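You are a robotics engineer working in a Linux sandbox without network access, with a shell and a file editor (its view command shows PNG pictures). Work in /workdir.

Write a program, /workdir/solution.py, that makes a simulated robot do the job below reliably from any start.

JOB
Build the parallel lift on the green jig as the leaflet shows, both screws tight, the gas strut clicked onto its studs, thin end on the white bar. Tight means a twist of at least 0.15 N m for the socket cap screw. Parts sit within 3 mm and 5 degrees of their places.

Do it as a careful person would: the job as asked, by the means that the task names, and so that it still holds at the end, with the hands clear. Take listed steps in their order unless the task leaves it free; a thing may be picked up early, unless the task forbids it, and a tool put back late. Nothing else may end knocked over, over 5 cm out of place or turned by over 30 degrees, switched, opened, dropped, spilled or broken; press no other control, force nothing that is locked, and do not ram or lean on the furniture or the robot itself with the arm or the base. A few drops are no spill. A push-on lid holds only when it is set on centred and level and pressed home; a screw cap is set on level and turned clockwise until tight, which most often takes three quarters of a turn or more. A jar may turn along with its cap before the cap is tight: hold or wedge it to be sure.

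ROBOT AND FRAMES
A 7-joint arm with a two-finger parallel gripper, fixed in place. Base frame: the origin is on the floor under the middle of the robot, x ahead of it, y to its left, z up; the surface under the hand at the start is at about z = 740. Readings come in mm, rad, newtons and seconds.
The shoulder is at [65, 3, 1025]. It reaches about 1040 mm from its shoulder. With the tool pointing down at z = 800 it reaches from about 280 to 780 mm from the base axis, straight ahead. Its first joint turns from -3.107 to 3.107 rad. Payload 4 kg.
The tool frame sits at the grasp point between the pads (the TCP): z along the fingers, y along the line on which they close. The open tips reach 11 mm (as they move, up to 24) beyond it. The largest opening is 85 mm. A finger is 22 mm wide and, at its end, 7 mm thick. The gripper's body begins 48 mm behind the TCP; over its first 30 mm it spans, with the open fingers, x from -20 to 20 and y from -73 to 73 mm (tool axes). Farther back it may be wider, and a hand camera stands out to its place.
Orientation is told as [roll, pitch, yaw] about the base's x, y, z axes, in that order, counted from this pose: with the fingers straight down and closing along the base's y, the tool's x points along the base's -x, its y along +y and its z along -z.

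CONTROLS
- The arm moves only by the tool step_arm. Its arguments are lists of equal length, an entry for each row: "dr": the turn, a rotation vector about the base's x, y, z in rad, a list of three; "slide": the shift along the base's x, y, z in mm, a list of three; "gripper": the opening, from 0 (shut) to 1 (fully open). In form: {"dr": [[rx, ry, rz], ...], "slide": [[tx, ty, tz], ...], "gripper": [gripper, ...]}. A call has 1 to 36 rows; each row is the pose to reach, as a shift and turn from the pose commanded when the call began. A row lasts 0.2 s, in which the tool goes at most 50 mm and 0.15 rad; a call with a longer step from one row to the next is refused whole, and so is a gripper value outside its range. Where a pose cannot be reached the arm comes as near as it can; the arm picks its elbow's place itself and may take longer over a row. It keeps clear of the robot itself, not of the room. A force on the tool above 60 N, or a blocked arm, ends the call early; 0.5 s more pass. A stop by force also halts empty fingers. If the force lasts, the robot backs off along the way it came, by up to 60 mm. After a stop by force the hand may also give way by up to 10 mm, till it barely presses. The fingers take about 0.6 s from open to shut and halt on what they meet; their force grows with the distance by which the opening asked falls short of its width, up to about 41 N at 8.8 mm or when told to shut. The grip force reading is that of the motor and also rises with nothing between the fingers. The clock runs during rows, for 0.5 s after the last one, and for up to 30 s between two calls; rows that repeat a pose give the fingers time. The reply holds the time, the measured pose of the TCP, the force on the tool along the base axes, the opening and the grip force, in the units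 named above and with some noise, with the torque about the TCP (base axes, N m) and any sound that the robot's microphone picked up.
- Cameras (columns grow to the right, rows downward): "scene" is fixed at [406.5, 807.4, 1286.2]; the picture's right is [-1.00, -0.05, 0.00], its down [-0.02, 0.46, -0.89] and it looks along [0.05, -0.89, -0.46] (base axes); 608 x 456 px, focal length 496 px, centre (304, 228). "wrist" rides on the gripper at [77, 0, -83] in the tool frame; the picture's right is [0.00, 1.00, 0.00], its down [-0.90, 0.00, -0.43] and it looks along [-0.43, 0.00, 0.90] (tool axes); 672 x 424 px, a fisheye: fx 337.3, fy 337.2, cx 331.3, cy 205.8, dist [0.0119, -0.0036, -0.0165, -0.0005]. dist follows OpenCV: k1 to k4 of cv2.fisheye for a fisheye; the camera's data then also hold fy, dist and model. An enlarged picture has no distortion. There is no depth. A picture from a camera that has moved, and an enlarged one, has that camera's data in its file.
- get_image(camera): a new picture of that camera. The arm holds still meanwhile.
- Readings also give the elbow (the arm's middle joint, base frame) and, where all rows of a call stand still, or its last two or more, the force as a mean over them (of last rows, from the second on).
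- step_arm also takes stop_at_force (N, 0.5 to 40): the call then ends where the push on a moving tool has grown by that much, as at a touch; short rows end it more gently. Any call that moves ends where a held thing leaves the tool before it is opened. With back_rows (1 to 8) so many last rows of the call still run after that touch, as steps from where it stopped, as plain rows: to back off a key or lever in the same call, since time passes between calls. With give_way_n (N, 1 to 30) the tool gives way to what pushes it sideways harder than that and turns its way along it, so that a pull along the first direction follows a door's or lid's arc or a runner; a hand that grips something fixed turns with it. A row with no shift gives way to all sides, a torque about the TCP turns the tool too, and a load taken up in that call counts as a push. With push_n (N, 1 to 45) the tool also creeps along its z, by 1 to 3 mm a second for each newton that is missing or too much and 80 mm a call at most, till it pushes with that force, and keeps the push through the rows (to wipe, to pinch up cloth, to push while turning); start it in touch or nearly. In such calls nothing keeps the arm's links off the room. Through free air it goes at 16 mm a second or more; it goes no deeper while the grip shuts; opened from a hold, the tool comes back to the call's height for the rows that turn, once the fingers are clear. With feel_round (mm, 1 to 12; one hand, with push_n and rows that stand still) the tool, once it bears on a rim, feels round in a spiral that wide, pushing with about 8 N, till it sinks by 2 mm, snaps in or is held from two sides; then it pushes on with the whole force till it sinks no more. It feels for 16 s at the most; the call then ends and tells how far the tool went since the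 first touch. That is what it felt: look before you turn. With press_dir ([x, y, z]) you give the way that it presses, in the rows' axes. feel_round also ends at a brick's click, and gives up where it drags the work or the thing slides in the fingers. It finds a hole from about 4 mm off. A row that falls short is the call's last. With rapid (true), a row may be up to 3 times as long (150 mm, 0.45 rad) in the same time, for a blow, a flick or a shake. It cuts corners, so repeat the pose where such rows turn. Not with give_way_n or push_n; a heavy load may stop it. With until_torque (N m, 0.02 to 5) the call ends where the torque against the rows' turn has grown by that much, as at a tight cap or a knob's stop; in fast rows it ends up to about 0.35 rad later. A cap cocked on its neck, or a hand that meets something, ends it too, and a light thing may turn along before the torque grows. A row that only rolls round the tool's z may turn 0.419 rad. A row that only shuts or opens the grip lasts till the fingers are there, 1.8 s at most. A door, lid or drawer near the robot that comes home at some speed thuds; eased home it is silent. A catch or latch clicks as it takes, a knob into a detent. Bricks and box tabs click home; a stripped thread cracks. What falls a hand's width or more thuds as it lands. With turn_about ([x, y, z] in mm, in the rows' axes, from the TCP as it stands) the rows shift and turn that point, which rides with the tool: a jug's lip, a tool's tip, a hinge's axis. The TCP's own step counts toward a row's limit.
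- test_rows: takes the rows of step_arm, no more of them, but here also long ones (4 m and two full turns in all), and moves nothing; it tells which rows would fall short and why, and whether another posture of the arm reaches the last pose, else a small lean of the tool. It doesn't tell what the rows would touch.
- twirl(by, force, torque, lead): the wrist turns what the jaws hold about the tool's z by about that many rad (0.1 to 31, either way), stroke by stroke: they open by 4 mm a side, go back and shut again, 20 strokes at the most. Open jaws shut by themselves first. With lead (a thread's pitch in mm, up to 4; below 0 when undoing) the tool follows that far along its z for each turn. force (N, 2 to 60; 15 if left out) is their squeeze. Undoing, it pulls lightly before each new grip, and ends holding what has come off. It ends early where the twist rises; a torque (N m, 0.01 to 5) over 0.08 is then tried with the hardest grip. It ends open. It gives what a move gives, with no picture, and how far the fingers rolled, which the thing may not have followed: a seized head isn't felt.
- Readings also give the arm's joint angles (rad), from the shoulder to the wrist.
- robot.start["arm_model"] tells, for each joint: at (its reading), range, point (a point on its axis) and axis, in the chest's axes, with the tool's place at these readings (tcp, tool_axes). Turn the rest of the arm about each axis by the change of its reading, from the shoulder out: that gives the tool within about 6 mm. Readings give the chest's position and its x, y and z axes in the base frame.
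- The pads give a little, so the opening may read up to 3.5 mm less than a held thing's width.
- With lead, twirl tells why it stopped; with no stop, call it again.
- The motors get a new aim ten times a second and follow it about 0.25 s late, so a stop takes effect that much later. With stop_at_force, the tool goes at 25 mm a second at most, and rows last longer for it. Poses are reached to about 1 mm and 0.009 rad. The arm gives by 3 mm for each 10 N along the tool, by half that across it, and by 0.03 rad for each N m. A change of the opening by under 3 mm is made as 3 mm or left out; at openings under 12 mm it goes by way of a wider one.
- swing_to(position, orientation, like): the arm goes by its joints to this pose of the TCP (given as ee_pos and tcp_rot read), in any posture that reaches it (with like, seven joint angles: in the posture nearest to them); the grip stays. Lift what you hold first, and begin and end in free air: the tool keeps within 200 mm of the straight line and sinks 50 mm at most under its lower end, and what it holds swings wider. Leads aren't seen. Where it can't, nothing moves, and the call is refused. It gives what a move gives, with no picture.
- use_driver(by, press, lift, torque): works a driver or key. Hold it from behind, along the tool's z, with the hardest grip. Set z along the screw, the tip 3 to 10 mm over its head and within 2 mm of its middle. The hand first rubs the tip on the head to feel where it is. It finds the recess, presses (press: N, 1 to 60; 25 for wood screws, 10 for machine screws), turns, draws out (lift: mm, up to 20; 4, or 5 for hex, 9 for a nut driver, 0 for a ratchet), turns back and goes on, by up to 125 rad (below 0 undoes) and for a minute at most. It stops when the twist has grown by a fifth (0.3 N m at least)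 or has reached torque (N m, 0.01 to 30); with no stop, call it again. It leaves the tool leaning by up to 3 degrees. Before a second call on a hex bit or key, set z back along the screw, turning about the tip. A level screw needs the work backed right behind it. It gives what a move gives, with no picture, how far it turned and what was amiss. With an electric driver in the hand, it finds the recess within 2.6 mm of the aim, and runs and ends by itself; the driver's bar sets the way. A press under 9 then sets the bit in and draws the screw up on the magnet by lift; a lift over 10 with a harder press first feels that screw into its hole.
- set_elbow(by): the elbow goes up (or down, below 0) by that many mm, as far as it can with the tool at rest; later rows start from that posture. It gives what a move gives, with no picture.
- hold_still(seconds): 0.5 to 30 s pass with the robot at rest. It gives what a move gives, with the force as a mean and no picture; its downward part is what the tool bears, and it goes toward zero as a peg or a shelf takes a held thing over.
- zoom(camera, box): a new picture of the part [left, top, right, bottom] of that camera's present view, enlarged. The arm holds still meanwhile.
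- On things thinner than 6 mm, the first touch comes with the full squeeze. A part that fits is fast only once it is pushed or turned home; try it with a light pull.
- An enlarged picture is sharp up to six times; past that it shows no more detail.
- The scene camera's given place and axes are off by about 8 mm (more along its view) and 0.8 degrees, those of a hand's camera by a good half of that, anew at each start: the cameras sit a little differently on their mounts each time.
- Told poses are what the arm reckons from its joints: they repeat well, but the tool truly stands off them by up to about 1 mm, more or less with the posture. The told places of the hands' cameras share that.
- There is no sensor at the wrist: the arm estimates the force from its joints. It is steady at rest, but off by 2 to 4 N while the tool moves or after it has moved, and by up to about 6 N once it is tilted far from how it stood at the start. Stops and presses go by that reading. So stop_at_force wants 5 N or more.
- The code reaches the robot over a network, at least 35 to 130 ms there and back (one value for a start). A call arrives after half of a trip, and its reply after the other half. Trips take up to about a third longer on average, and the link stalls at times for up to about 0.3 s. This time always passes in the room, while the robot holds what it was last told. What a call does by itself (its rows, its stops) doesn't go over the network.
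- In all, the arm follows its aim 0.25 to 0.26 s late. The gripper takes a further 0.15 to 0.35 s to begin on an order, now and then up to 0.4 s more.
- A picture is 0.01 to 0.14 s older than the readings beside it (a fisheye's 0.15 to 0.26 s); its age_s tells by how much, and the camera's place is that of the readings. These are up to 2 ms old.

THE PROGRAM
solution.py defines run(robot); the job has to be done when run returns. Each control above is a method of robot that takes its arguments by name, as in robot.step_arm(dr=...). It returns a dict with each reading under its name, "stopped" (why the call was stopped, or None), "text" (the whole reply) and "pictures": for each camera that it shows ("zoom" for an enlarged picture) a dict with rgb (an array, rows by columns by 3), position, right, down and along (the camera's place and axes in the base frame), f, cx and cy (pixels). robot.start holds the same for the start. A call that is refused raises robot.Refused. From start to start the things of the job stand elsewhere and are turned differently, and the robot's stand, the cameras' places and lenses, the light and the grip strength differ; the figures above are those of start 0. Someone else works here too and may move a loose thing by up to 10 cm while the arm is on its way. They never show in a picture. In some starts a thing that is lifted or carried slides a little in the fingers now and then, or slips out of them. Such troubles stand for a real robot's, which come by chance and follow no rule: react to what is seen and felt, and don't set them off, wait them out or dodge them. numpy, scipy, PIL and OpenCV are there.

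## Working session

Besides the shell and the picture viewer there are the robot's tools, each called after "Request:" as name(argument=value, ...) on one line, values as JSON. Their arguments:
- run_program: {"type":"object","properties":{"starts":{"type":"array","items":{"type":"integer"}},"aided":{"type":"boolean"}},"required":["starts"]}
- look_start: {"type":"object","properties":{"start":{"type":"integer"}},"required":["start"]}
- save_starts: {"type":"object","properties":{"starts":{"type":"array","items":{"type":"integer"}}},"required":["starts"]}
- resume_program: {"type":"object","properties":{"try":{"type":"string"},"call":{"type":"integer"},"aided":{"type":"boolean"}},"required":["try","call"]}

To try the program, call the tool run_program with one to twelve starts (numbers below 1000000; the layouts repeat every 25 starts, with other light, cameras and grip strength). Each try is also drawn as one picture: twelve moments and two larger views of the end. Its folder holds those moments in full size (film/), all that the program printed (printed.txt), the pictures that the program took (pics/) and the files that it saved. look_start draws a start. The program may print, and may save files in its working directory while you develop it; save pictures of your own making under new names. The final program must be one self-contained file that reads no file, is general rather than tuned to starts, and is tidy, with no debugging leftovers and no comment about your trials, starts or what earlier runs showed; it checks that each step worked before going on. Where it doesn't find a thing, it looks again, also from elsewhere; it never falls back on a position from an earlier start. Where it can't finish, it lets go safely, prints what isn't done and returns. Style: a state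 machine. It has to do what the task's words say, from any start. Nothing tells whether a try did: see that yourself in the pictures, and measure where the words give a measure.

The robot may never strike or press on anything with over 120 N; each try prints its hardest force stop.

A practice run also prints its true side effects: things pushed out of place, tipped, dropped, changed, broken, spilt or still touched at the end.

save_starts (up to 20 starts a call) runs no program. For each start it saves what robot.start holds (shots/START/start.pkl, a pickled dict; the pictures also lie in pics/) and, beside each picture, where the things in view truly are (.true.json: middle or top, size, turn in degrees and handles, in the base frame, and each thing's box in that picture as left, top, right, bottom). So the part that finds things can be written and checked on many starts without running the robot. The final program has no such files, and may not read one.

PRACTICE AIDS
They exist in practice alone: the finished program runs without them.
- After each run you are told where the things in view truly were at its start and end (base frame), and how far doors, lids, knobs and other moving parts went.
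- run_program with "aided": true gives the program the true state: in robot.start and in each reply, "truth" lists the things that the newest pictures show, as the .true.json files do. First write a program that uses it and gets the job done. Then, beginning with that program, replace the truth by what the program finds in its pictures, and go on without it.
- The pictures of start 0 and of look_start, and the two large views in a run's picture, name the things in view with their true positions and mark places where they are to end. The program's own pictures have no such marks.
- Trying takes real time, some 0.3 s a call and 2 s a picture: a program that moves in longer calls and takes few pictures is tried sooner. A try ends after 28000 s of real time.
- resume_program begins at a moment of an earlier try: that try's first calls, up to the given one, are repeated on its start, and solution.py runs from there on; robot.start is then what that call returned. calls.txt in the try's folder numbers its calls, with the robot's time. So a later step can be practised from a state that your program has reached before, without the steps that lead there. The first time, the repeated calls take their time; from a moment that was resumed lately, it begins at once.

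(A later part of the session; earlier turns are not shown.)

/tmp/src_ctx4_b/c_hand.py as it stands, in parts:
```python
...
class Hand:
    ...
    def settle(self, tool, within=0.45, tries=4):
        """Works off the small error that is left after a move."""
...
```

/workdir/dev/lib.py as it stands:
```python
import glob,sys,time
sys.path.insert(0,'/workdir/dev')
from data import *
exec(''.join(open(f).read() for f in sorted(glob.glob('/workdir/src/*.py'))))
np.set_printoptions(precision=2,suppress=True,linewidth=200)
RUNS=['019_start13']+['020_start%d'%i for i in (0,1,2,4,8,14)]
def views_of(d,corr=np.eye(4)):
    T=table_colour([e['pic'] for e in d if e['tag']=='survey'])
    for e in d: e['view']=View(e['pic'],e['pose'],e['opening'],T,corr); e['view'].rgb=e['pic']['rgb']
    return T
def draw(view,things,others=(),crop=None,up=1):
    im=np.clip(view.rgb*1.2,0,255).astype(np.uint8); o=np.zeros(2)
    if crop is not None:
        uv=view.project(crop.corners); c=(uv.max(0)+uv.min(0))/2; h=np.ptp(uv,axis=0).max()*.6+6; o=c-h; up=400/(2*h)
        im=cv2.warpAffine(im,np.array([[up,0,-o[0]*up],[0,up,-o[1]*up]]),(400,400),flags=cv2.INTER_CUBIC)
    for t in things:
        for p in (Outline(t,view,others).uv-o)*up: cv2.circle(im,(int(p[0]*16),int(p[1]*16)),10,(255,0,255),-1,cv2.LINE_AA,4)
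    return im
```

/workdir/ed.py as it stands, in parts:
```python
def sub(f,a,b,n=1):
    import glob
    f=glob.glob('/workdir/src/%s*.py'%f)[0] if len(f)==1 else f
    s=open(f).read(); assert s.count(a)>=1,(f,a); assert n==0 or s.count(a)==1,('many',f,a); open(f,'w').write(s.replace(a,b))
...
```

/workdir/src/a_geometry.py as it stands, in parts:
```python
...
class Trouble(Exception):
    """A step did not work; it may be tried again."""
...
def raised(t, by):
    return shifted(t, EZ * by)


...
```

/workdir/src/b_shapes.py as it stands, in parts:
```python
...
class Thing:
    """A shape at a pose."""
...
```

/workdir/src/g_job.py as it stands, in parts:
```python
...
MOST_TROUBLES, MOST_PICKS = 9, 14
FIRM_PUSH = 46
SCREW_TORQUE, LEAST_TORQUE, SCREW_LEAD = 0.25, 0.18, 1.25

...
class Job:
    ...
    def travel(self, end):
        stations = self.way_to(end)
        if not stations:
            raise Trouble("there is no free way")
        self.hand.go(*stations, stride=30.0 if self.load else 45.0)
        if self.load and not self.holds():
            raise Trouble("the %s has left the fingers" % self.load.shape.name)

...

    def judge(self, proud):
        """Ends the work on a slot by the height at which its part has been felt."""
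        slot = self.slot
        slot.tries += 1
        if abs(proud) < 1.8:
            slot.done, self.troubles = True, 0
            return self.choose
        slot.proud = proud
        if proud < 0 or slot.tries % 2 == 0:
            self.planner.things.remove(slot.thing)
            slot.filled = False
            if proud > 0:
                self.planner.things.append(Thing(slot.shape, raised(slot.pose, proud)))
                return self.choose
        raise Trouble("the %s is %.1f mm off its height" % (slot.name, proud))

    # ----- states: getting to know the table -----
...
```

```bash
cd /workdir && tail -n +301 src/g_job.py; cat dev/drop.py; cat dev/hook.py; cat build.py
```

```text
        if slot.filled:
            return {DOWEL: self.press_home, BUSH: self.press_home, PLATE: self.press_home,
                    SCREW: self.tighten, STRUT: self.click_on}.get(slot.shape, self.centre_bar)
        self.move, parts = self.plan(), self.loose(slot.shape)
        if not self.move and not parts:
            raise Trouble("no %s is to be seen" % slot.shape.name)
        self.part = self.move.thing if self.move else min(parts, key=self.doubts)
        return self.inspect

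    def plan(self, only=None):
        """The next move; parts that the coming one would hem in are moved away first."""
        planner, slot = self.planner, self.slot
        later = {s.shape: s for s in self.slots if not s.filled and s.shape is not slot.shape}
        for shape, its_slot in later.items():
            for part in [part for part in self.loose(shape) if only in (None, part)]:
                move = planner.rescue(part, slot.thing, its_slot, self.slots)
                if move:
                    return move
        parts = [part for part in self.loose(slot.shape) if only in (None, part)]
        on_jig = [part for part in parts if np.all(
            np.abs(apply(inverse(self.jig.pose), part.centre) - JIG.centre)[:2] < JIG.half[:2])]
        return planner.next_move(on_jig, slot) or planner.next_move(parts, slot)

    def inspect(self):
        """Looks closely at the chosen part and its neighbours, and plans anew."""
        part, others, planned = self.part, self.planner.others(self.part), self.move
        axes = tool_axes(self.hand.azimuth(part.centre), 0.3)
        if planned:
            axes = (planned.source.at @ planned.grasp.tool)[:3, :3]
            self.hand.asked_opening = planned.source.opening
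        self.mirages.append(Thing(part.shape, part.pose))
        self.views = [self.look(points, axes, 200, 25) for points in features_of(part)]
        found = relocate(part, self.views, others)
        if self.troubles or part.askew or not planned:
            self.views += [view for points in features_of(part) for view in self.side_views(points)]
            found = relocate_anyhow(found, self.views, others, self.planner.floor)
        if not found.confirmed:
            raise Trouble("the %s is not where it was seen" % part.shape.name)
        part.pose = found.pose
        for other in others:
            if other not in self.built and other.distance(part.shell).min() < 30:
                found = fit(other, self.views, 3, None, self.planner.others(other))
                if found.confirmed and found.share > 0.2:
                    other.pose = found.pose
        self.move = self.plan(part)
        if not self.move and not planned:
            raise Trouble("the %s cannot be reached" % part.shape.name)
        self.mirages.pop()
        return self.take if self.move else self.choose

    def take(self):
        hand, move, part = self.hand, self.move, self.move.thing
        self.slot.picks += 1
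        if self.slot.picks > MOST_PICKS:
            return self.give_up
        likeness = inverse(part.pose) @ move.source.at
        tool = move.source.at @ move.grasp.tool
        hand.asked_opening = move.source.opening
        tips = apply(tool, EZ * tip_reach(move.source.opening))
        near = part.corners[np.linalg.norm(part.corners - tips, axis=1) < 60]
        self.travel(raised(tool, near[:, 2].max() + 22 - tips[2]))
        glance = self.eye.view(near, 12)
        others = self.planner.others(part)
        found = fit(part, self.views + [glance], 3, freedoms(part, (EX, EY, EZ)), others)
        if not fit(found, [glance], 0.5, None, others).crisp:
            raise Trouble("the %s has been moved" % part.shape.name)
        part.pose = found.pose
        tool = part.pose @ likeness @ move.grasp.tool
        hand.go(raised(tool, near[:, 2].max() + 8 - tips[2]))
        self.reach_down(tool)
        before = hand.pose
        hand.grip(0)
        if not self.holds():
            hand.grip(move.source.opening)
            raise Trouble("the fingers did not get the %s" % part.shape.name)
        self.load = Thing(part.shape, as_gripped(move.grasp, inverse(before) @ part.pose @ likeness))
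        self.planner.things.remove(part)
        if move.grasp.use == "drag":
            return self.drag
        hand.lift(16)
        return self.aim if move.final else self.lay_down

    def drag(self):
        self.hand.go(self.move.target.at @ self.move.grasp.tool, stride=10)
        return self.leave_on_table

    def put_away(self):
        """Finds a free spot for the part in the hand, so that it can be taken anew."""
        held = Thing(self.load.shape, self.move.source.at)
        self.move = self.planner.staging(held, None, self.planner.things, {},
                                         [(self.move.grasp, Stance(0.0))]) or self.move
        if self.move.final:
            raise Trouble("there is no free spot for the %s" % held.shape.name)
        return self.lay_down

    def lay_down(self):
        tool = self.move.target.at @ inverse(self.load.pose)
        self.travel(raised(tool, 12))
        if not self.hand.feel(raised(tool, 3)) and self.hand.place[2] > tool[2, 3] + 9:
            self.planner.things.append(Thing(OBSTACLE, flat_pose(*tool[:2, 3], self.planner.floor)))
            raise Trouble("something lies where the %s was to go" % self.load.shape.name)
        self.hand.press(tool[:2, 3], tool[2, 3] - 0.6, 6, step=1.5)
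        return self.leave_on_table

    def leave_on_table(self):
        laid = Thing(self.load.shape, self.move.target.at)
        laid.pose = raised(laid.pose, self.planner.floor - laid.rest_height)
        self.planner.things.append(laid)
        self.let_go()
        if self.move.grasp.use in ("drag", "tip"):
            self.hand.go(shifted(self.hand.pose, -30 * self.hand.pose[:3, 2]), stride=8)
            self.last_held_at = laid.centre
            self.rise()
            return self.survey
        self.hand.lift(25)
        return self.choose

    def aim(self):
        """Sights the place with the part in the hand, and how the part sits in the fingers."""
        slot, target = self.slot, self.move.target
        tool = target.at @ inverse(self.load.pose)
        if slot.host:
            rings = [slot.ring] if slot.ring else slot.host.shape.rings
            points = apply(slot.host.pose, rings[0].points)
            view = self.look(points, tool[:3, :3], 190, 30)
            others = self.planner.things + [Thing(self.load.shape, self.hand.pose @ self.load.pose)]
            host = fit(slot.host, [view], 4, freedoms(slot.host, turns=()),
                       [other for other in others if other is not slot.host])
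            mark = (mark_at(slot.ring, host.pose, [view], 1.8, []) if slot.ring
                    else host.centre if host.crisp else None)
            if mark is not None:
                offset, ray = (mark - target.at[:3, 3]) * [1, 1, 0], unit(view.eye - mark)
                if ray[2] < 0.82:
                    offset -= ray * (ray @ offset) * [1, 1, 0]
                target.at = shifted(target.at, offset)
                if tool[2, 2] < -0.94:
                    slot.thing.pose = shifted(slot.pose, (target.at - slot.pose)[:3, 3] * [1, 1, 0])
        else:
            self.travel(raised(tool, slot.entry + 15))
        held = Thing(self.load.shape, self.hand.pose @ self.load.pose)
        near = held.corners[np.linalg.norm(held.corners - self.hand.place, axis=1) < 90]
        slide = slide_in_hand(held, self.eye.view(near, 14))
        self.load.pose = inverse(self.hand.pose) @ raised(held.pose, -slide)
        return self.insert

    def insert(self):
        hand, slot = self.hand, self.slot
        release = self.move.target.at @ inverse(self.load.pose)
        seat = release[2, 3] - (self.move.target.at[2, 3] - slot.pose[2, 3])
        above = raised(release, seat + slot.entry + 4 - release[2, 3])
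        self.travel(above)
        hand.settle(above)
        hand.press(release[:2, 3], release[2, 3], slot.push)
        if hand.pressed_to > seat + slot.entry - slot.catch:
            hand.feel_round(slot.push)
            if hand.pressed_to > seat + slot.entry - 1.5:
                raise Trouble("the %s does not go in" % slot.name)
            hand.press(hand.place[:2], release[2, 3], slot.push)
        slot.filled, slot.proud, slot.let_go_at = True, hand.pressed_to - seat, hand.pose
        self.let_go()
        self.planner.things.append(slot.thing)
        hand.lift(20)
        return self.choose

    # ----- states: making it fast -----

    def press_home(self):
        slot = self.slot
        top, radius, opening, above, firm = {DOWEL: (50, 3.9, 0, 14, FIRM_PUSH),
                                             BUSH: (25, 9, 13, 20, FIRM_PUSH),
                                             PLATE: (8, 11, 0, 4, 10)}[slot.shape]
        return self.judge(self.push_down(apply(slot.pose, EZ * top), radius, opening,
                                         max(slot.proud + 4, above), firm))

    def centre_bar(self):
        """Centres the bar's holes on the dowels, as the bushes need it."""
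        hand, slot, offsets = self.hand, self.slot, []
        for ring in BAR_RINGS:
            points = apply(slot.pose, ring.points)
            dowel = min((thing for thing in self.built if thing.shape is DOWEL),
                        key=lambda thing: thing.distance(points).mean())
            view = self.look(points, tool_axes(hand.azimuth(points[0])), 200, 16)
            dowel = fit(dowel, [view], 3, None, [self.jig, slot.thing])
            bar = fit(slot.thing, [view], 4.5, freedoms(slot.thing, turns=()), [dowel])
            if not (bar.crisp and dowel.crisp):
                raise Trouble("the %s is not seen on its dowels" % slot.name)
            offsets.append((apply(bar.pose, ring.centre) - dowel.centre) * [1, 1, 0])
        slot.tries += 1
        if np.linalg.norm(offsets, axis=1).max() < (1.4 if slot.tries < 5 else 2.0):
            slot.done, self.troubles = True, 0
            return self.choose
        if slot.tries > 6:
            raise Trouble("the %s cannot be centred" % slot.name)
        tool, opening = slot.let_go_at, 40
        hand.asked_opening = opening
        self.travel(raised(tool, 24))
        self.reach_down(tool)
        along = slot.pose[:3, 0]
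        shift = along * (along @ (hand.place - tool[:3, 3])) - np.mean(offsets, axis=0)
        turn = np.cross(offsets[0] - offsets[1], along) / (2 * BAR_HOLE)
        tool = pose(tool[:3, 3] + shift, rot(turn) @ tool[:3, :3])
        hand.grip(0)
        hand.go(raised(tool, 4))
        hand.settle(raised(tool, 2.5), 0.3)
        hand.press(tool[:2, 3], tool[2, 3] - 1, 5, step=1.5)
        slot.let_go_at = hand.pose
        hand.grip(opening)
        hand.lift(25)
        return self.centre_bar

    def tighten(self):
        """Turns the screw by its head till it is tight, and feels that it has gone all the way."""
        hand, slot = self.hand, self.slot
        tool = self.planner.poke(apply(slot.pose, EZ * (21.5 + np.clip(slot.proud, 0, 8))), 0, 26)
        hand.asked_opening = 26
        self.travel(raised(tool, 14))
        hand.settle(raised(tool, 14))
        self.reach_down(tool)
        twists = []
        for _ in range(8):
            stop = hand.note(self.robot.twirl(by=25, force=15, torque=SCREW_TORQUE, lead=SCREW_LEAD))["stopped"]
            if stop:
                told = re.search(r"at about ([0-9.]+) N m", stop)
                twists.append(float(told[1]) if told else SCREW_TORQUE * ("torque asked" in stop))
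                if not told or len(twists) == 3:
                    break
        hand.grip(26)
        hand.lift(15)
        proud = self.push_down(apply(slot.pose, EZ * 28), 5, 0, 12, 8, 8)
        if max(twists, default=0) < LEAST_TORQUE and abs(proud) < 2:
            slot.proud = 0.0
            raise Trouble("the %s is not tight" % slot.name)
        return self.judge(proud)

    def click_on(self):
        slot = self.slot
        prouds = [self.push_down(apply(slot.pose, [side * STRUT_SOCKET, 0, 15.3]), 7, 0,
                                 max(slot.proud + 4, 6), FIRM_PUSH) for side in (-1, 1)]
        return self.judge(max(prouds, key=abs))

    # ----- states: ending, and getting out of trouble -----

    def recover(self):
        """Gets clear; a part still in the hand is tried again or put away, else all is seen anew."""
        self.last_held_at = self.hand.place
        if self.load and not self.holds():
            self.load = None
        self.rise()
        self.hand.raise_elbow()
        if self.load:
            return self.aim if self.move.final and self.troubles in (1, 4) else self.put_away
        return self.survey if self.troubles < MOST_TROUBLES else self.give_up

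    def withdraw(self):
        self.travel(self.eye.overlook(450, self.hand.azimuth(self.jig.centre), 1150, 0.44))
        print("The lift is built.")

    def give_up(self):
        with contextlib.suppress(self.robot.Refused):
            if self.load:
                lowest = self.planner.lowest(self.hand.pose, self.hand.opening, self.load)
                self.hand.feel(raised(self.hand.pose, self.planner.floor - lowest))
                self.let_go()
            self.rise()
        print("Not done: " + (", ".join(slot.name for slot in self.slots if not slot.done)
                              if self.slots else "all of it, for the jig was not found"))


def run(robot):
    Job(robot).run()

# drops parts in mid-carry (practice only)
DROP = dict(dice=None, done=set(), plan=None, load=None)
def meddle(p, name, kw):
    j = JOB[0] if JOB else None
    if not j or name != 'step_arm' or not j.load: return
    if DROP['dice'] is None: DROP['dice'] = np.random.default_rng(int(abs(j.jig.pose[0, 3]) * 1000) % 100000)
    dice = DROP['dice']
    if DROP['load'] is not j.load:
        DROP['load'] = j.load
        p_drop = {'dowel': 0.3, 'bush': 0.35, 'screw': 0.5, 'plate': 0.5, 'strut': 0.8}.get(j.load.shape.name, 0.4)
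        goal = apply(j.move.target.at, j.load.shape.centre)
        DROP['plan'] = None
        if j.slot.name not in DROP['done'] and j.move.final and dice.random() < p_drop:
            DROP['plan'] = dice.uniform(10, min(230, np.linalg.norm((goal - j.hand.place)[:2]))), goal
    if DROP['plan'] and len(kw['slide']) > 5:
        within, goal = DROP['plan']
        near = np.flatnonzero(np.linalg.norm((j.hand.place + np.array(kw['slide']) - goal)[:, :2], axis=1) < within + 30)
        if len(near):
            k = min(near[0], len(kw['slide']) - 3)
            for key in ('slide', 'dr'): kw[key] = kw[key][:k + 3] + kw[key][k + 2:k + 3] * 3
            kw['gripper'] = kw['gripper'][:k] + [(j.move.grasp.width + 8) / 85] * 4 + [0.0] * 2
            DROP['plan'] = None; DROP['done'].add(j.slot.name)
            log('   DROPPED', j.slot.name, 'near', j.hand.place + kw['slide'][k + 1], 'pic', len(p.pics))
MEDDLE.append(meddle)


# ======================= development only =======================
import pickle, time, base64
np.set_printoptions(precision=2, suppress=True, linewidth=200)
LOGF, MEDDLE = [], []
def log(*a):
    LOGF.append(' '.join(str(x) for x in a))
class Proxy:
    def __init__(s, r):
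        s.r, s.n, s.start, s.Refused, s.truth, s.pics = r, 0, r.start, r.Refused, {}, []
    def __getattr__(s, name):
        def call(**kw):
            s.n += 1
            for f in MEDDLE: f(s, name, kw)
            o = getattr(s.r, name)(**kw)
            if name == 'zoom':
                s.truth = o.get('truth') or []
                log('   #%d zoom pic%d' % (s.n, len(s.pics)))
            else:
                extra = {k: v for k, v in kw.items() if k not in ('dr', 'slide', 'gripper', 'like', 'position', 'orientation')}
                log('   #%d %s n%d %s pos %s F %s w %.1f j2 %.2f %s %s' % (s.n, name, len(kw.get('slide', [])), extra or '', np.array(o['ee_pos']), np.array(o['wrist_force']), o['width'], o['joint angles'][2], o.get('stopped') or '', o.get('heard') or ''))
                if 'feel_round' in kw or name == 'twirl' or o['stopped']: log('      TEXT', o['text'].replace('\n', ' | ').split('chest axes')[-1][50:])
            if JOB and JOB[0].load and o.get('truth') and 'ee_pos' in o:
                T = pose(o['ee_pos'], Rotation.from_euler('xyz', o['tcp_rot']).as_matrix() @ TOOL_DOWN); c = apply(T @ JOB[0].load.pose, JOB[0].load.shape.centre)
                word = {'plain bar': 'plain', 'white bar': 'studded', 'plate': 'lift side plate'}.get(JOB[0].load.shape.name, JOB[0].load.shape.name)
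                for t in sorted([t for t in o['truth'] if word in t['name'] and 'board' not in t['name']], key=lambda t: np.linalg.norm(t['centre'] - c))[:1]:
                    log('      HELD', t['name'], 'at', t['centre'], 'in tool', (t['centre'] - c) @ T[:3, :3], 'yaw', t['yaw'], 'tilt', t['tilt'], 'belief tilt %.0f' % np.degrees(np.arccos(np.clip((T @ JOB[0].load.pose)[2, 2], -1, 1))))
            return o
        return call
SHAPES = {s.name: s for s in (JIG, DOWEL, BUSH, SCREW, PLAIN_BAR, WHITE_BAR, PLATE, STRUT, DOWEL_BOARD, PLATE_REST, KEY_BOARD, KEY, LEAFLET)}
def snapshot(j):
    return dict(jig=j.jig.pose, corr=j.eye.correction, colour=j.eye.table_colour, table=j.planner.table, floor=j.planner.floor,
                loose=[(t.shape.name, t.pose) for t in j.planner.things if t not in j.built], surveys=j.surveys,
                slots=[{k: v for k, v in vars(s).items() if isinstance(v, (bool, int, float, np.floating, np.ndarray)) and k not in ('entry', 'catch', 'push')} | dict(at=s.pose) for s in j.slots], asked=j.hand.asked_opening,
                start={k: j.robot.start[k] for k in ('arm_model', 'chest position')}, lens={k: j.eye.lens[k] for k in ('f', 'cx', 'cy')})
def restore(j, s):
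    j.jig = Thing(JIG, s['jig']); j.eye.correction, j.eye.table_colour = s['corr'], s['colour']
    j.planner.table, j.planner.floor, j.surveys = s['table'], s['floor'], s['surveys']
    j.slots = slots_on(j.jig); j.hand.asked_opening = s['asked']
    for slot, d in zip(j.slots, s['slots']):
        d = dict(d); slot.thing.pose = d.pop('at'); vars(slot).update(d)
    j.planner.things = j.built + [Thing(SHAPES[n], p) for n, p in s['loose']]
def short(t):
    return '%s %s yaw %.1f sc %.2f sh %.2f wk %.2f share %.2f' % (t.shape.name, t.centre, np.degrees(bearing(t.pose[:3, 0] if t.upright else t.pose[:3, 2])), t.score, t.sharpness, np.linalg.norm(t.slope), t.share)
_fit, QUIET = fit, [0]
def fit(thing, views, reach, freedom=None, others=()):
    r = _fit(thing, views, reach, freedom, others)
    if not QUIET[0]:
        log('      fit r%.1f f%s' % (reach, '-' if freedom is None else len(freedom)), short(r), 'moved', r.centre - thing.centre, 'turn %.1f' % np.degrees(angle_between(r.pose, thing.pose)), 'pics', [v.number for v in views])
        FITS.append((thing.shape.name, thing.pose, r.pose, [v.number for v in views], [(o.shape.name, o.pose) for o in others]))
    return r
FITS = []
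def hush(f):
    def g(*a, **k):
        QUIET[0] += 1
        try: return f(*a, **k)
        finally: QUIET[0] -= 1
    return g
find, sight_jig, find_fallen = hush(find), hush(sight_jig), hush(find_fallen)
_slide = hush(slide_in_hand)
def slide_in_hand(t, v):
    r = _slide(t, v); log('      SLIDE', r); return r
_shoot, _develop = Eye.shoot, Eye.develop
def shoot(s, box):
    o = _shoot(s, box); o[0]['number'] = len(s.robot.pics)
    s.robot.pics.append(dict(pic={k: v for k, v in o[0].items() if k != 'rgb'} | dict(png=cv2.imencode('.png', o[0]['rgb'])[1]), pose=o[1], opening=o[2], truth=s.robot.truth, call=s.robot.n, load=JOB[0].load and (JOB[0].load.shape.name, o[1] @ JOB[0].load.pose)))
    return o
def develop(s, shot):
    v = _develop(s, shot); v.number = shot[0]['number']; return v
Eye.shoot, Eye.develop = shoot, develop
SNAPS, JOB = {}, []
def traced(name):
    f = getattr(Job, name)
    @functools.wraps(f)
    def g(j):
        t0 = time.process_time()
        log('==', name, j.slot.name if j.slot else '', 'after call', j.robot.n)
        if name == 'choose': SNAPS[j.robot.n] = snapshot(j)
        if STOP and name == 'choose' and any(s.name == STOP and s.done for s in j.slots): return None
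        if STOP == name: return None
        try: return f(j)
        except Exception as e:
            log('!!', name, repr(e)); raise
        finally:
            if name in ('choose', 'inspect') and j.move:
                m = j.move; T = m.source.at @ m.grasp.tool; U = m.target.at @ m.grasp.tool
                log('   move', m.thing.shape.name, m.thing.centre, 'final' if m.final else 'stage', 'cost %.1f+%.1f+%.1f' % (m.grasp.cost, m.source.cost, m.target.cost), 'open', m.source.opening, m.target.opening, 'from', j.hand.polar(T), 'to', j.hand.polar(U))
            if name == 'measure_jig': log('   cal', j.eye.correction[:3, 3], rotvec(j.eye.correction[:3, :3]) * 1000, short(j.jig))
            if name == 'find_parts':
                for t in j.planner.things: log('      ', short(t))
            if time.process_time() - t0 > 4: log('   cpu %.0f s' % (time.process_time() - t0))
    setattr(Job, name, g)
_push = Job.push_down
def push_down(j, *a, **k):
    r = _push(j, *a, **k); log('   PUSHED proud %.2f' % r); return r
Job.push_down = push_down
for _n in STATES: traced(_n)
def run(robot):
    p = Proxy(robot)
    if RESUME:
        s = pickle.loads(base64.b64decode(RESUME)); p.n = s['call']
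        p.start = {**s['start'], **robot.start, 'pictures': {'wrist': dict(s['lens'], rgb=np.zeros((424, 672, 3)))}}
        p.start.update(s['start'])
        if 'ee_pos' not in p.start: p.start.update({k: v for k, v in p.hold_still(seconds=0.5).items() if k != 'pictures'})
    j = Job(p); JOB.append(j)
    if RESUME:
        restore(j, s); j.wake = j.choose
    try: j.run()
    except Exception:
        import traceback; log(traceback.format_exc()); print(traceback.format_exc()[-700:])
    finally:
        open('log.txt', 'w').write('\n'.join(LOGF) + '\n')
        pickle.dump(dict(pics=p.pics, fits=FITS, snaps=SNAPS, corr=j.eye.correction, colour=j.eye.table_colour), open('data.pkl', 'wb'))
"""build.py final | dev [stop=NAME] [resume=RUN:CALL] [extra=FILE]"""
import sys,glob,re,pickle,base64
src=''.join(open(f).read() for f in sorted(glob.glob('/workdir/src/*.py')))
if sys.argv[1]=='dev':
    o=dict(a.split('=') for a in sys.argv[2:]); res=None
    if 'resume' in o:
        r,c=o['resume'].split(':'); s=pickle.load(open(glob.glob(f'/workdir/runs/{r}*/data.pkl')[0],'rb'))['snaps'][int(c)]; s['call']=int(c)
        res=base64.b64encode(pickle.dumps(s)).decode()
    states=re.findall(r'\n    def (\w+)\(self\):',src[src.index('# ----- states'):])
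    src+='\nSTOP, RESUME, STATES = %r, %r, %r\n'%(o.get('stop'),res,states)+open('/workdir/dev/hook.py').read()
    if 'extra' in o: src+=open(o['extra']).read()
open('/workdir/solution.py','w').write(src)
compile(src,'solution.py','exec')
```

```bash
cd /workdir && cp -r src /tmp/src_ctx5_a && (time timeout 550 python dev/t8.py 0123456) 2>&1 | tail -60
```

```text
Traceback (most recent call last):
  File "/workdir/dev/t8.py", line 6, in <module>
    C=pickle.load(open('cal.pkl','rb'))
                  ~~~~^^^^^^^^^^^^^^^^
FileNotFoundError: [Errno 2] No such file or directory: 'cal.pkl'

real	0m0.518s
user	0m0.622s
sys	0m0.080s
```

```bash
cd /workdir/dev && (time timeout 560 python t8.py 0123456) 2>&1 | tail -70 | cut -c1-220
```

```text
019_start13
   plate 1: plate final cost 0.0+0.2+1.2 open 56 47 r 406 lean 0.00 -> r 524 lean 0.00  4.5s
   screw 1: screw final cost 0.6+0.5+2.7 open 27 27 r 563 lean 0.25 -> r 525 lean 1.17  4.8s
   screw 2: screw final cost 1.6+1.5+2.1 open 22 27 r 290 lean 0.76 -> r 395 lean 0.67  2.3s
020_start0
   plate 1: plate final cost 0.6+0.8+0.2 open 56 56 r 721 lean 0.30 -> r 587 lean 0.30  4.5s
   screw 1: screw final cost 0.6+0.4+2.2 open 27 27 r 564 lean 0.25 -> r 581 lean 1.17  3.8s
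   screw 2: screw final cost 0.3+0.5+2.5 open 27 27 r 497 lean 0.25 -> r 583 lean 1.17  2.0s
   strut: strut final cost 0.7+2.9+0.5 open 26 31 r 653 lean 0.22 -> r 581 lean 0.22  0.9s
020_start1
   plate 2: plate stage cost 1.8+0.6+8.8 open 56 56 r 761 lean 0.33 -> r 657 lean 0.33  20.4s
   screw 1: screw stage cost 1.0+0.2+3.5 open 42 42 r 546 lean 0.00 -> r 540 lean 0.00  9.9s
   screw 1: screw final cost 0.3+0.4+2.5 open 27 27 r 540 lean 0.25 -> r 660 lean 1.17  3.1s
   screw 2: screw stage cost 1.2+0.2+3.4 open 42 42 r 577 lean 0.00 -> r 535 lean 0.00  5.3s
   screw 2: screw final cost 0.6+0.6+2.0 open 27 27 r 540 lean 0.25 -> r 638 lean 1.17  1.8s
   strut: strut final cost 2.4+1.5+1.3 open 31 31 r 912 lean 0.82 -> r 655 lean 0.82  0.6s
020_start2
   screw 1: screw final cost 0.6+0.4+2.3 open 27 27 r 598 lean 0.50 -> r 559 lean 0.92  3.8s
   screw 2: screw stage cost 1.8+0.1+3.5 open 42 42 r 534 lean 0.00 -> r 492 lean 0.00  5.1s
   screw 2: screw final cost 0.3+0.4+2.5 open 27 27 r 497 lean 0.25 -> r 556 lean 1.17  1.9s
020_start4
   bush 4: bush final cost 1.2+1.2+1.8 open 37 37 r 485 lean 0.75 -> r 527 lean 0.65  0.7s
   screw 1: screw final cost 0.6+0.5+2.1 open 27 27 r 448 lean 0.25 -> r 624 lean 1.17  3.6s
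   screw 2: screw stage cost 1.0+0.4+3.3 open 42 42 r 555 lean 0.00 -> r 540 lean 0.00  5.4s
   screw 2: screw final cost 0.3+0.3+2.4 open 27 27 r 533 lean 0.25 -> r 559 lean 1.17  2.0s
020_start8
   screw 1: screw final cost 0.3+0.4+2.5 open 27 27 r 496 lean 0.25 -> r 659 lean 1.17  3.2s
   screw 2: screw stage cost 0.3+0.9+3.7 open 22 27 r 713 lean 0.25 -> r 627 lean 0.25  5.1s
   screw 2: screw final cost 0.6+0.5+2.0 open 27 27 r 632 lean 0.25 -> r 636 lean 1.17  1.8s
   strut: strut final cost 1.6+1.4+1.1 open 31 31 r 951 lean 1.00 -> r 659 lean 1.00  0.6s
020_start14
   screw 1: screw final cost 0.6+0.5+2.0 open 27 27 r 467 lean 0.25 -> r 672 lean 1.17  3.3s
   screw 2: screw stage cost 0.4+0.2+3.9 open 27 27 r 546 lean 0.15 -> r 510 lean 0.15  5.3s
   screw 2: screw final cost 0.6+0.4+2.2 open 27 27 r 514 lean 0.25 -> r 620 lean 1.17  1.8s
   strut: strut final cost 1.8+2.0+0.8 open 31 31 r 827 lean 0.80 -> r 658 lean 0.80  0.6s

real	2m58.567s
user	2m58.397s
sys	0m0.382s
```

```bash
cd /workdir && ls runs | tail -30 && grep -l snap runs/0{28,30,33}*/log.txt | wc -l && for f in runs/033*/log.txt; do echo $f; grep -n -E "snap|== click_on|== insert strut|click" $f | cut -c1-150; done
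```

```text
029_start12
029_start13
029_start14
029_start15
029_start16
029_start17
029_start18
029_start6
029_start7
029_start9
030_start10
030_start11
030_start12
030_start6
030_start7
030_start9
031_start5
032_start5
033_start13
033_start14
033_start15
033_start16
033_start17
033_start18
034_start1
034_start10
034_start14
034_start19
034_start5
034_start9
13
runs/033_start13/log.txt
runs/033_start14/log.txt
runs/033_start15/log.txt
1355:== insert strut after call 753
1380:== click_on strut after call 765
1389:   #774 step_arm n1  pos [618.   83.  830.8] F [-2.4  2.5 15.1] w 0.0 j2 -0.30  snap
runs/033_start16/log.txt
1491:== insert strut after call 830
1527:== click_on strut after call 847
1539:   #859 step_arm n1  pos [667.6 -68.7 830.7] F [-1.4  2.7 24. ] w 0.0 j2 0.51  snap
runs/033_start17/log.txt
1343:== insert strut after call 746
1376:== click_on strut after call 762
1384:   #770 step_arm n1  pos [568.3  31.2 831.1] F [-3.5  1.5 14.2] w 0.0 j2 -0.44  snap
runs/033_start18/log.txt
1479:== insert strut after call 819
1519:== click_on strut after call 838
1532:   #851 step_arm n1  pos [718.9 -17.9 830.5] F [-3.6 -0.3 15.9] w 0.0 j2 0.52  snap
```

```bash
cd /workdir && sed -n 1355,1420p runs/033_start15/log.txt | cut -c1-170; echo; sed -n 1491,1565p runs/033_start16/log.txt | cut -c1-170
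```

```text
== insert strut after call 753
   #754 step_arm n7  pos [617.7  25.1 829.8] F [0.3 0.8 0.4] w 17.2 j2 0.35  
      HELD short gas strut at [618.0, 5.0, 814.0] in tool [ 0.7  -0.48 -1.15] yaw -91.0 tilt 0 belief tilt 0
   #755 step_arm n4  pos [618.3  24.2 828.7] F [ 1.4  0.2 -0.3] w 17.2 j2 0.35  
      HELD short gas strut at [618.0, 4.0, 813.0] in tool [ 0.8   0.12 -1.25] yaw -91.0 tilt 0 belief tilt 0
   #756 step_arm n4  pos [617.9  24.9 828.3] F [ 1.1 -0.2 -0.5] w 17.2 j2 0.34  
      HELD short gas strut at [618.0, 5.0, 813.0] in tool [ 0.5  -0.08 -1.65] yaw -90.0 tilt 0 belief tilt 0
   #757 step_arm n1  pos [617.8  25.  825.7] F [ 0.8  0.6 -0.7] w 17.2 j2 0.34  
      HELD short gas strut at [618.0, 5.0, 810.0] in tool [ 0.6  -0.2  -1.25] yaw -90.0 tilt 0 belief tilt 0
   #758 step_arm n1  pos [618.6  25.  822.9] F [1.1 0.5 0.6] w 17.2 j2 0.34  
      HELD short gas strut at [618.0, 5.0, 807.0] in tool [ 0.6   0.6  -1.05] yaw -90.0 tilt 0 belief tilt 0
   #759 step_arm n1  pos [618.4  25.4 821. ] F [ 1.6  1.4 -0.1] w 17.2 j2 0.34  
      HELD short gas strut at [618.0, 5.0, 805.0] in tool [ 1.03  0.4  -0.99] yaw -90.0 tilt 0 belief tilt nan
   #760 step_arm n1  pos [618.2  25.2 818.4] F [ 1.9 -0.3 -1.4] w 17.2 j2 0.34  
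      HELD short gas strut at [618.0, 5.0, 803.0] in tool [ 0.8   0.2  -1.55] yaw -90.0 tilt 0 belief tilt 0
   #761 step_arm n1  pos [618.1  25.4 816.3] F [ 1.4 -0.1 -0.6] w 17.2 j2 0.34  
      HELD short gas strut at [618.0, 5.0, 801.0] in tool [ 1.    0.1  -1.65] yaw -90.0 tilt 0 belief tilt 0
   #762 step_arm n1  pos [618.1  25.3 816.3] F [ 1.3 -0.1 -0.4] w 17.2 j2 0.34  
      HELD short gas strut at [618.0, 5.0, 801.0] in tool [ 0.9   0.1  -1.65] yaw -90.0 tilt 0 belief tilt 0
   #763 step_arm n2  pos [618.1  25.2 816.3] F [ 1.5 -0.3 -0.1] w 31.2 j2 0.34  
      HELD short gas strut at [618.0, 5.0, 801.0] in tool [ 0.8   0.1  -1.65] yaw -90.0 tilt 0 belief tilt 0
   #764 step_arm n2  pos [618.5  25.4 837.3] F [-0.1 -0.7  1. ] w 31.2 j2 0.35  
== choose strut after call 764
   #765 set_elbow n0 {'by': 200} pos [618.4  25.  836.8] F [-0.9 -0.7  1.2] w 31.2 j2 0.14  
   move strut [ 687.18 -292.58  747.11] final cost 0.0+0.2+0.3 open 31 31 from [681.99  -0.41 765.15  -1.06   0.    -0.  ] to [558.61   0.05 816.65  -1.62   0.    -0.  ]
== click_on strut after call 765
   #766 step_arm n19  pos [618.7  82.4 839.6] F [0.3 0.6 0.8] w 0.0 j2 -0.30  
   #767 step_arm n1  pos [618.   82.5 836.4] F [-1.  -0.5  0.7] w 0.0 j2 -0.30  
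   #768 step_arm n1  pos [617.8  82.7 834.3] F [-0.5 -0.5 -0.1] w 0.0 j2 -0.30  
   #769 step_arm n1  pos [618.   82.5 832.1] F [-1.   0.8 -0.1] w 0.0 j2 -0.30  
   #770 step_arm n1  pos [618.4  82.6 831.9] F [-1.4  1.1  2.3] w 0.0 j2 -0.30  
   #771 step_arm n1  pos [618.4  82.6 831.8] F [-2.5  1.2  7.1] w 0.0 j2 -0.30  
   #772 step_arm n1  pos [618.3  82.6 831.7] F [-1.6  1.1  9.2] w 0.0 j2 -0.30  
   #773 step_arm n1  pos [618.3  82.7 831.6] F [-3.2  0.8 13.9] w 0.0 j2 -0.30  
   #774 step_arm n1  pos [618.   83.  830.8] F [-2.4  2.5 15.1] w 0.0 j2 -0.30  snap
   #775 step_arm n1  pos [617.9  83.  830.7] F [-3.6  2.1 20.1] w 0.0 j2 -0.30  
   #776 step_arm n1  pos [617.9  83.  830.7] F [-4.7  1.9 23.3] w 0.0 j2 -0.30  
   #777 step_arm n1  pos [617.9  83.  830.7] F [-5.   2.3 27.6] w 0.0 j2 -0.30  
   #778 step_arm n1  pos [617.8  83.  830.7] F [-6.1  2.1 30.9] w 0.0 j2 -0.30  
   #779 step_arm n1  pos [617.8  83.  830.7] F [-6.4  2.4 35.1] w 0.0 j2 -0.30  
   #780 step_arm n1  pos [617.8  83.  830.7] F [-7.7  2.2 38.5] w 0.0 j2 -0.30  
   #781 step_arm n1  pos [617.7  83.  830.7] F [-8.   2.5 42.9] w 0.0 j2 -0.30  
   #782 step_arm n1  pos [617.7  83.  830.7] F [-9.3  2.4 46.3] w 0.0 j2 -0.30  
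   #783 step_arm n1  pos [617.7  83.  830.6] F [-11.   2.  51.] w 0.0 j2 -0.30  
   #784 step_arm n1  pos [617.3  82.5 830.6] F [0.2 1.8 0.7] w 0.0 j2 -0.29  
   #785 step_arm n1  pos [617.2  82.7 842.2] F [-1.7  0.7 -0.7] w 0.0 j2 -0.30  
   PUSHED proud -0.09
   #786 step_arm n10  pos [618.  -71.5 839.7] F [-0.7 -0.6  0. ] w 0.0 j2 -0.25  
   #787 step_arm n1  pos [617.6 -71.6 837.5] F [-0.9  2.  -1.3] w 0.0 j2 -0.25  
   #788 step_arm n1  pos [616.9 -72.  834.8] F [0.3 1.1 0.8] w 0.0 j2 -0.25  
   #789 step_arm n1  pos [617.4 -72.  832.3] F [0.6 0.8 0.7] w 0.0 j2 -0.25  
   #790 step_arm n1  pos [617.6 -72.  830.8] F [0.3 1.  0.2] w 0.0 j2 -0.25  
   #791 step_arm n1  pos [617.7 -72.  830.7] F [-1.1  1.1  4.7] w 0.0 j2 -0.25  
   #792 step_arm n1  pos [617.5 -72.  830.7] F [-0.2  0.8  7.5] w 0.0 j2 -0.25  
   #793 step_arm n1  pos [617.6 -72.  830.6] F [-1.7  1.  12.2] w 0.0 j2 -0.25  
   #794 step_arm n1  pos [617.6 -72.  830.5] F [-2.8  1.  15.4] w 0.0 j2 -0.25  
   #795 step_arm n1  pos [617.5 -72.  830.4] F [-2.7  1.1 19.8] w 0.0 j2 -0.24  
   #796 step_arm n1  pos [617.5 -72.  830.3] F [-3.8  1.2 23.1] w 0.0 j2 -0.24  
   #797 step_arm n1  pos [617.2 -72.2 830.1] F [-3.2  1.  27. ] w 0.0 j2 -0.24  
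   #798 step_arm n1  pos [617.2 -72.2 830.1] F [-4.2  1.1 30.2] w 0.0 j2 -0.24  
   #799 step_arm n1  pos [617.2 -72.2 830. ] F [-4.2  1.8 33.1] w 0.0 j2 -0.24  
   #800 step_arm n1  pos [617.2 -72.2 829.9] F [-5.9  1.9 37.7] w 0.0 j2 -0.24  
   #801 step_arm n1  pos [617.1 -72.2 829.8] F [-6.2  1.1 40.7] w 0.0 j2 -0.24  
   #802 step_arm n1  pos [617.1 -72.2 829.7] F [-6.8  1.9 45.1] w 0.0 j2 -0.24  
   #803 step_arm n1  pos [617.1 -72.3 829.6] F [-8.   2.  48.4] w 0.0 j2 -0.24  
   #804 step_arm n1  pos [617.2 -72.3 830.6] F [1.  1.9 3.6] w 0.0 j2 -0.24  

== insert strut after call 830
   #831 step_arm n7  pos [ 667.6 -126.8  828.9] F [ 2.9  0.2 -3. ] w 17.2 j2 0.12  
      HELD short gas strut at [667.0, -146.0, 812.0] in tool [ 0.83 -0.71 -0.31] yaw -90.0 tilt 0 belief tilt 0
   #832 step_arm n4  pos [ 667.6 -126.9  828.5] F [ 2.5  0.  -3.4] w 17.2 j2 0.12  
      HELD short gas strut at [667.0, -146.0, 811.0] in tool [ 0.81 -0.44  0.16] yaw -90.0 tilt 0 belief tilt 0
   #833 step_arm n4  pos [ 667.8 -126.7  828.9] F [ 2.   1.1 -3. ] w 17.2 j2 0.12  
      HELD short gas strut at [667.0, -146.0, 812.0] in tool [ 0.73 -0.56 -0.31] yaw -90.0 tilt 0 belief tilt 0
   #834 step_arm n1  pos [ 667.6 -126.4  826.2] F [ 2.7  1.2 -2.4] w 17.2 j2 0.12  
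      HELD short gas strut at [667.0, -146.0, 809.0] in tool [ 0.39 -0.3  -0.04] yaw -90.0 tilt 0 belief tilt 0
   #835 step_arm n1  pos [ 667.6 -126.7  823.8] F [ 2.7  1.  -2.2] w 17.2 j2 0.12  
      HELD short gas strut at [667.0, -146.0, 807.0] in tool [ 0.69 -0.3  -0.44] yaw -90.0 tilt 0 belief tilt 0
   #836 step_arm n1  pos [ 667.8 -126.2  821.2] F [ 1.9  0.9 -3.7] w 17.2 j2 0.12  
      HELD short gas strut at [667.0, -145.0, 804.0] in tool [ 1.23 -0.63 -0.01] yaw -90.0 tilt 0 belief tilt 0
   #837 step_arm n1  pos [ 667.8 -126.1  818.9] F [ 0.9  0.1 -2.4] w 17.2 j2 0.12  
      HELD short gas strut at [667.0, -145.0, 802.0] in tool [ 1.18 -0.66 -0.25] yaw -90.0 tilt 0 belief tilt 0
   #838 step_arm n1  pos [ 667.8 -126.1  818. ] F [1.5 0.8 1.1] w 17.2 j2 0.12  
      HELD short gas strut at [668.0, -145.0, 801.0] in tool [ 1.15  0.3  -0.19] yaw -90.0 tilt 0 belief tilt 0
   #839 step_arm n1  pos [ 667.8 -126.1  818. ] F [0.7 0.8 2.8] w 17.2 j2 0.12  
      HELD short gas strut at [668.0, -145.0, 801.0] in tool [ 1.19  0.34 -0.15] yaw -90.0 tilt 0 belief tilt 0
   #840 step_arm n1  pos [ 667.8 -126.1  818. ] F [1.  1.4 5.3] w 17.2 j2 0.12  
      HELD short gas strut at [668.0, -145.0, 801.0] in tool [ 1.15  0.3  -0.19] yaw -90.0 tilt 0 belief tilt 0
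   #841 step_arm n1  pos [ 667.7 -126.2  817.9] F [3.  2.6 7.6] w 17.2 j2 0.12  
      HELD short gas strut at [668.0, -145.0, 801.0] in tool [ 1.29  0.38 -0.25] yaw -90.0 tilt 0 belief tilt 0
   #842 step_arm n1  pos [ 667.7 -126.1  817.9] F [1.8 1.3 9.5] w 17.2 j2 0.12  
      HELD short gas strut at [668.0, -145.0, 801.0] in tool [ 1.19  0.39 -0.25] yaw -90.0 tilt 0 belief tilt 0
   #843 step_arm n1  pos [ 667.8 -126.1  817.9] F [ 0.9  1.8 10.4] w 17.2 j2 0.12  
      HELD short gas strut at [668.0, -145.0, 801.0] in tool [ 1.22  0.25 -0.21] yaw -90.0 tilt 0 belief tilt 0
   #844 step_arm n1  pos [ 667.7 -126.1  817.8] F [ 2.7  2.  11.9] w 17.2 j2 0.12  
      HELD short gas strut at [668.0, -145.0, 801.0] in tool [ 1.19  0.32 -0.35] yaw -90.0 tilt 0 belief tilt 0
   #845 step_arm n1  pos [ 667.8 -126.2  818.1] F [0.9 1.2 0.7] w 17.2 j2 0.12  
      HELD short gas strut at [668.0, -145.0, 801.0] in tool [ 1.29  0.25 -0.05] yaw -90.0 tilt 0 belief tilt 0
   #846 step_arm n2  pos [ 667.8 -126.2  818.1] F [ 1.7  0.3 -0.3] w 31.2 j2 0.11  
      HELD short gas strut at [668.0, -145.0, 801.0] in tool [ 1.17  0.37 -0.19] yaw -90.0 tilt 0 belief tilt 0
   #847 step_arm n2  pos [ 667.7 -126.8  838.6] F [ 2.9  0.6 -1.8] w 31.2 j2 0.14  
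== choose strut after call 847
   move strut [701.92 150.5  748.89] final cost 0.0+0.2+0.3 open 31 31 from [673.06   0.25 765.08   0.8    0.    -0.  ] to [620.84  -0.21 816.58   1.77   0.    -0.  ]
== click_on strut after call 847
   #848 step_arm n18  pos [668.3 -69.8 839.2] F [ 3.1  1.1 -1.1] w 0.0 j2 0.52  
   #849 step_arm n1  pos [667.9 -68.8 836.8] F [ 2.5  1.1 -1.8] w 0.0 j2 0.52  
   #850 step_arm n1  pos [667.9 -68.9 833.5] F [ 2.1  1.8 -1.6] w 0.0 j2 0.52  
   #851 step_arm n1  pos [668.1 -69.  831.7] F [ 1.9  1.6 -1.2] w 0.0 j2 0.52  
   #852 step_arm n1  pos [668.2 -69.  831.7] F [0.4 1.8 2.8] w 0.0 j2 0.52  
   #853 step_arm n1  pos [668.1 -68.9 831.6] F [1.6 1.9 5.1] w 0.0 j2 0.52  
   #854 step_arm n1  pos [668.1 -68.9 831.5] F [-0.2  2.3 10. ] w 0.0 j2 0.52  
   #855 step_arm n1  pos [668.1 -68.9 831.5] F [-1.3  2.4 12.8] w 0.0 j2 0.52  
   #856 step_arm n1  pos [668.1 -68.9 831.4] F [ 0.2  2.1 14.8] w 0.0 j2 0.52  
   #857 step_arm n1  pos [668.  -68.9 831.4] F [-1.4  2.4 19.3] w 0.0 j2 0.52  
   #858 step_arm n1  pos [668.  -68.9 831.3] F [-1.   1.7 21.6] w 0.0 j2 0.52  
   #859 step_arm n1  pos [667.6 -68.7 830.7] F [-1.4  2.7 24. ] w 0.0 j2 0.51  snap
   #860 step_arm n1  pos [667.6 -68.7 830.7] F [-2.   2.7 26.6] w 0.0 j2 0.51  
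   #861 step_arm n1  pos [667.6 -68.7 830.7] F [-3.6  2.9 31.1] w 0.0 j2 0.51  
   #862 step_arm n1  pos [667.6 -68.7 830.7] F [-4.8  3.1 34.1] w 0.0 j2 0.51  
   #863 step_arm n1  pos [667.5 -68.7 830.7] F [-5.5  2.6 38. ] w 0.0 j2 0.51  
   #864 step_arm n1  pos [667.5 -68.7 830.6] F [-6.8  2.7 41.3] w 0.0 j2 0.51  
   #865 step_arm n1  pos [667.5 -68.7 830.6] F [-8.6  3.1 45.4] w 0.0 j2 0.51  
   #866 step_arm n1  pos [667.7 -68.5 830.9] F [ 1.3  0.8 -1.6] w 0.0 j2 0.51  
   #867 step_arm n1  pos [667.8 -68.8 841.9] F [ 1.5  2.2 -1.7] w 0.0 j2 0.51  
   PUSHED proud -0.02
   #868 step_arm n10  pos [ 667.4 -224.   840. ] F [ 2.   1.8 -2.6] w 0.0 j2 0.56  
   #869 step_arm n1  pos [ 667.3 -223.8  837.8] F [ 1.1  0.9 -2.8] w 0.0 j2 0.56  
   #870 step_arm n1  pos [ 667.4 -223.8  835.4] F [ 0.3  0.8 -3.5] w 0.0 j2 0.56  
   #871 step_arm n1  pos [ 666.9 -223.6  832.9] F [ 0.2  0.2 -1.9] w 0.0 j2 0.56  
   #872 step_arm n1  pos [ 666.9 -223.7  830.5] F [ 0.3  1.2 -1.7] w 0.0 j2 0.56  
   #873 step_arm n1  pos [ 667.2 -223.9  830.4] F [-1.2  1.7  2.4] w 0.0 j2 0.56  
   #874 step_arm n1  pos [ 667.1 -223.9  830.4] F [-0.9  1.4  4.8] w 0.0 j2 0.56  
   #875 step_arm n1  pos [ 667.1 -223.9  830.3] F [-2.4  1.9  9.2] w 0.0 j2 0.55  
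   #876 step_arm n1  pos [ 667.  -223.9  830.3] F [-2.2  1.3 11.4] w 0.0 j2 0.55  
   #877 step_arm n1  pos [ 667.  -223.9  830.3] F [-2.6  2.4 15.1] w 0.0 j2 0.55  
   #878 step_arm n1  pos [ 666.9 -223.9  830.3] F [-2.2  1.7 17.2] w 0.0 j2 0.55  
   #879 step_arm n1  pos [ 666.9 -223.9  830.3] F [-3.6  2.4 21.3] w 0.0 j2 0.55  
   #880 step_arm n1  pos [ 666.9 -223.8  830.3] F [-3.2  1.6 23.6] w 0.0 j2 0.55  
   #881 step_arm n1  pos [ 666.9 -223.8  830.3] F [-4.5  2.1 27.5] w 0.0 j2 0.55  
   #882 step_arm n1  pos [ 666.8 -223.8  830.3] F [-3.   2.1 29.8] w 0.0 j2 0.55  
   #883 step_arm n1  pos [ 666.7 -223.8  830.3] F [-4.4  2.6 33.8] w 0.0 j2 0.55  
   #884 step_arm n1  pos [ 666.7 -223.8  830.3] F [-4.3  2.2 36.4] w 0.0 j2 0.55  
```

```bash
cd /workdir && cat ed.py && cat src/*.py | awk 'length>100' | wc -l && python - <<'E'
from ed import *
sub('g','''    def judge(self, proud):
        """Ends the work on a slot by the height at which its part has been felt."""
        slot = self.slot
        slot.tries += 1
        if abs(proud) < 1.8:
            slot.done, self.troubles = True, 0
            return self.choose
        slot.proud = proud
        if proud < 0 or slot.tries % 2 == 0:
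            self.planner.things.remove(slot.thing)
            slot.filled = False
            if proud > 0:
                self.planner.things.append(Thing(slot.shape, raised(slot.pose, proud)))
                return self.choose
        raise Trouble("the %s is %.1f mm off its height" % (slot.name, proud))
''','''    def judge(self, proud, fast=True):
        """Ends the work on a slot by the height at which its part has been felt.

        A part that is not home is worked on once more, and after that taken up and set in anew.
        """
        slot = self.slot
        slot.tries += 1
        if abs(proud) < SEATED and fast:
            slot.done, self.troubles = True, 0
            return self.choose
        slot.proud, missing = proud, proud <= -SEATED
        if missing or slot.tries % 2 == 0:
            self.planner.things.remove(slot.thing)
            slot.filled = False
            if not missing:
                self.planner.things.append(Thing(slot.shape, raised(slot.pose, proud)))
                return self.choose
        raise Trouble("the %s is not home (%.1f mm off its height)" % (slot.name, proud))
''')
sub('g','FIRM_PUSH = 46\n','FIRM_PUSH, SEATED = 46, 1.8\n')
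sub('g','''        return self.judge(max(prouds, key=abs))
''','''        clicked = any("snap" in sound or "click" in sound for sound in self.hand.sounds)
        return self.judge(max(prouds, key=abs), clicked)
''')
sub('g','''        self.travel(above)
        hand.settle(above)
''','''        self.travel(above)
        hand.settle(above)
        hand.sounds.clear()
''')
E
python build.py dev extra=dev/drop.py; grep -h -o -E "(snap|click|thud|crack)[a-z ,]*$" runs/0{28,30,33,34}*/log.txt | sort | uniq -c
```

```text
def sub(f,a,b,n=1):
    import glob
    f=glob.glob('/workdir/src/%s*.py'%f)[0] if len(f)==1 else f
    s=open(f).read(); assert s.count(a)>=1,(f,a); assert n==0 or s.count(a)==1,('many',f,a); open(f,'w').write(s.replace(a,b))
def between(f,a,b,new):
    import glob
    f=glob.glob('/workdir/src/%s*.py'%f)[0] if len(f)==1 else f
    s=open(f).read(); i=s.index(a); k=s.index(b,i+1) if b else len(s); open(f,'w').write(s[:i]+new+s[k:])
38
     13 snap
      4 thud
```

```bash
cd /workdir && sed -i "s/{'dowel': 0.3, 'bush': 0.35, 'screw': 0.5, 'plate': 0.5, 'strut': 0.8}.get(j.load.shape.name, 0.4)/{'dowel': 0.08, 'bush': 0.15, 'screw': 0.4, 'plate': 0.45, 'strut': 0.8}.get(j.load.shape.name, 0.25)/" dev/drop.py && grep p_drop dev/drop.py | head -1 && python build.py dev extra=dev/drop.py
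```

```text
        p_drop = {'dowel': 0.08, 'bush': 0.15, 'screw': 0.4, 'plate': 0.45, 'strut': 0.8}.get(j.load.shape.name, 0.25)
```

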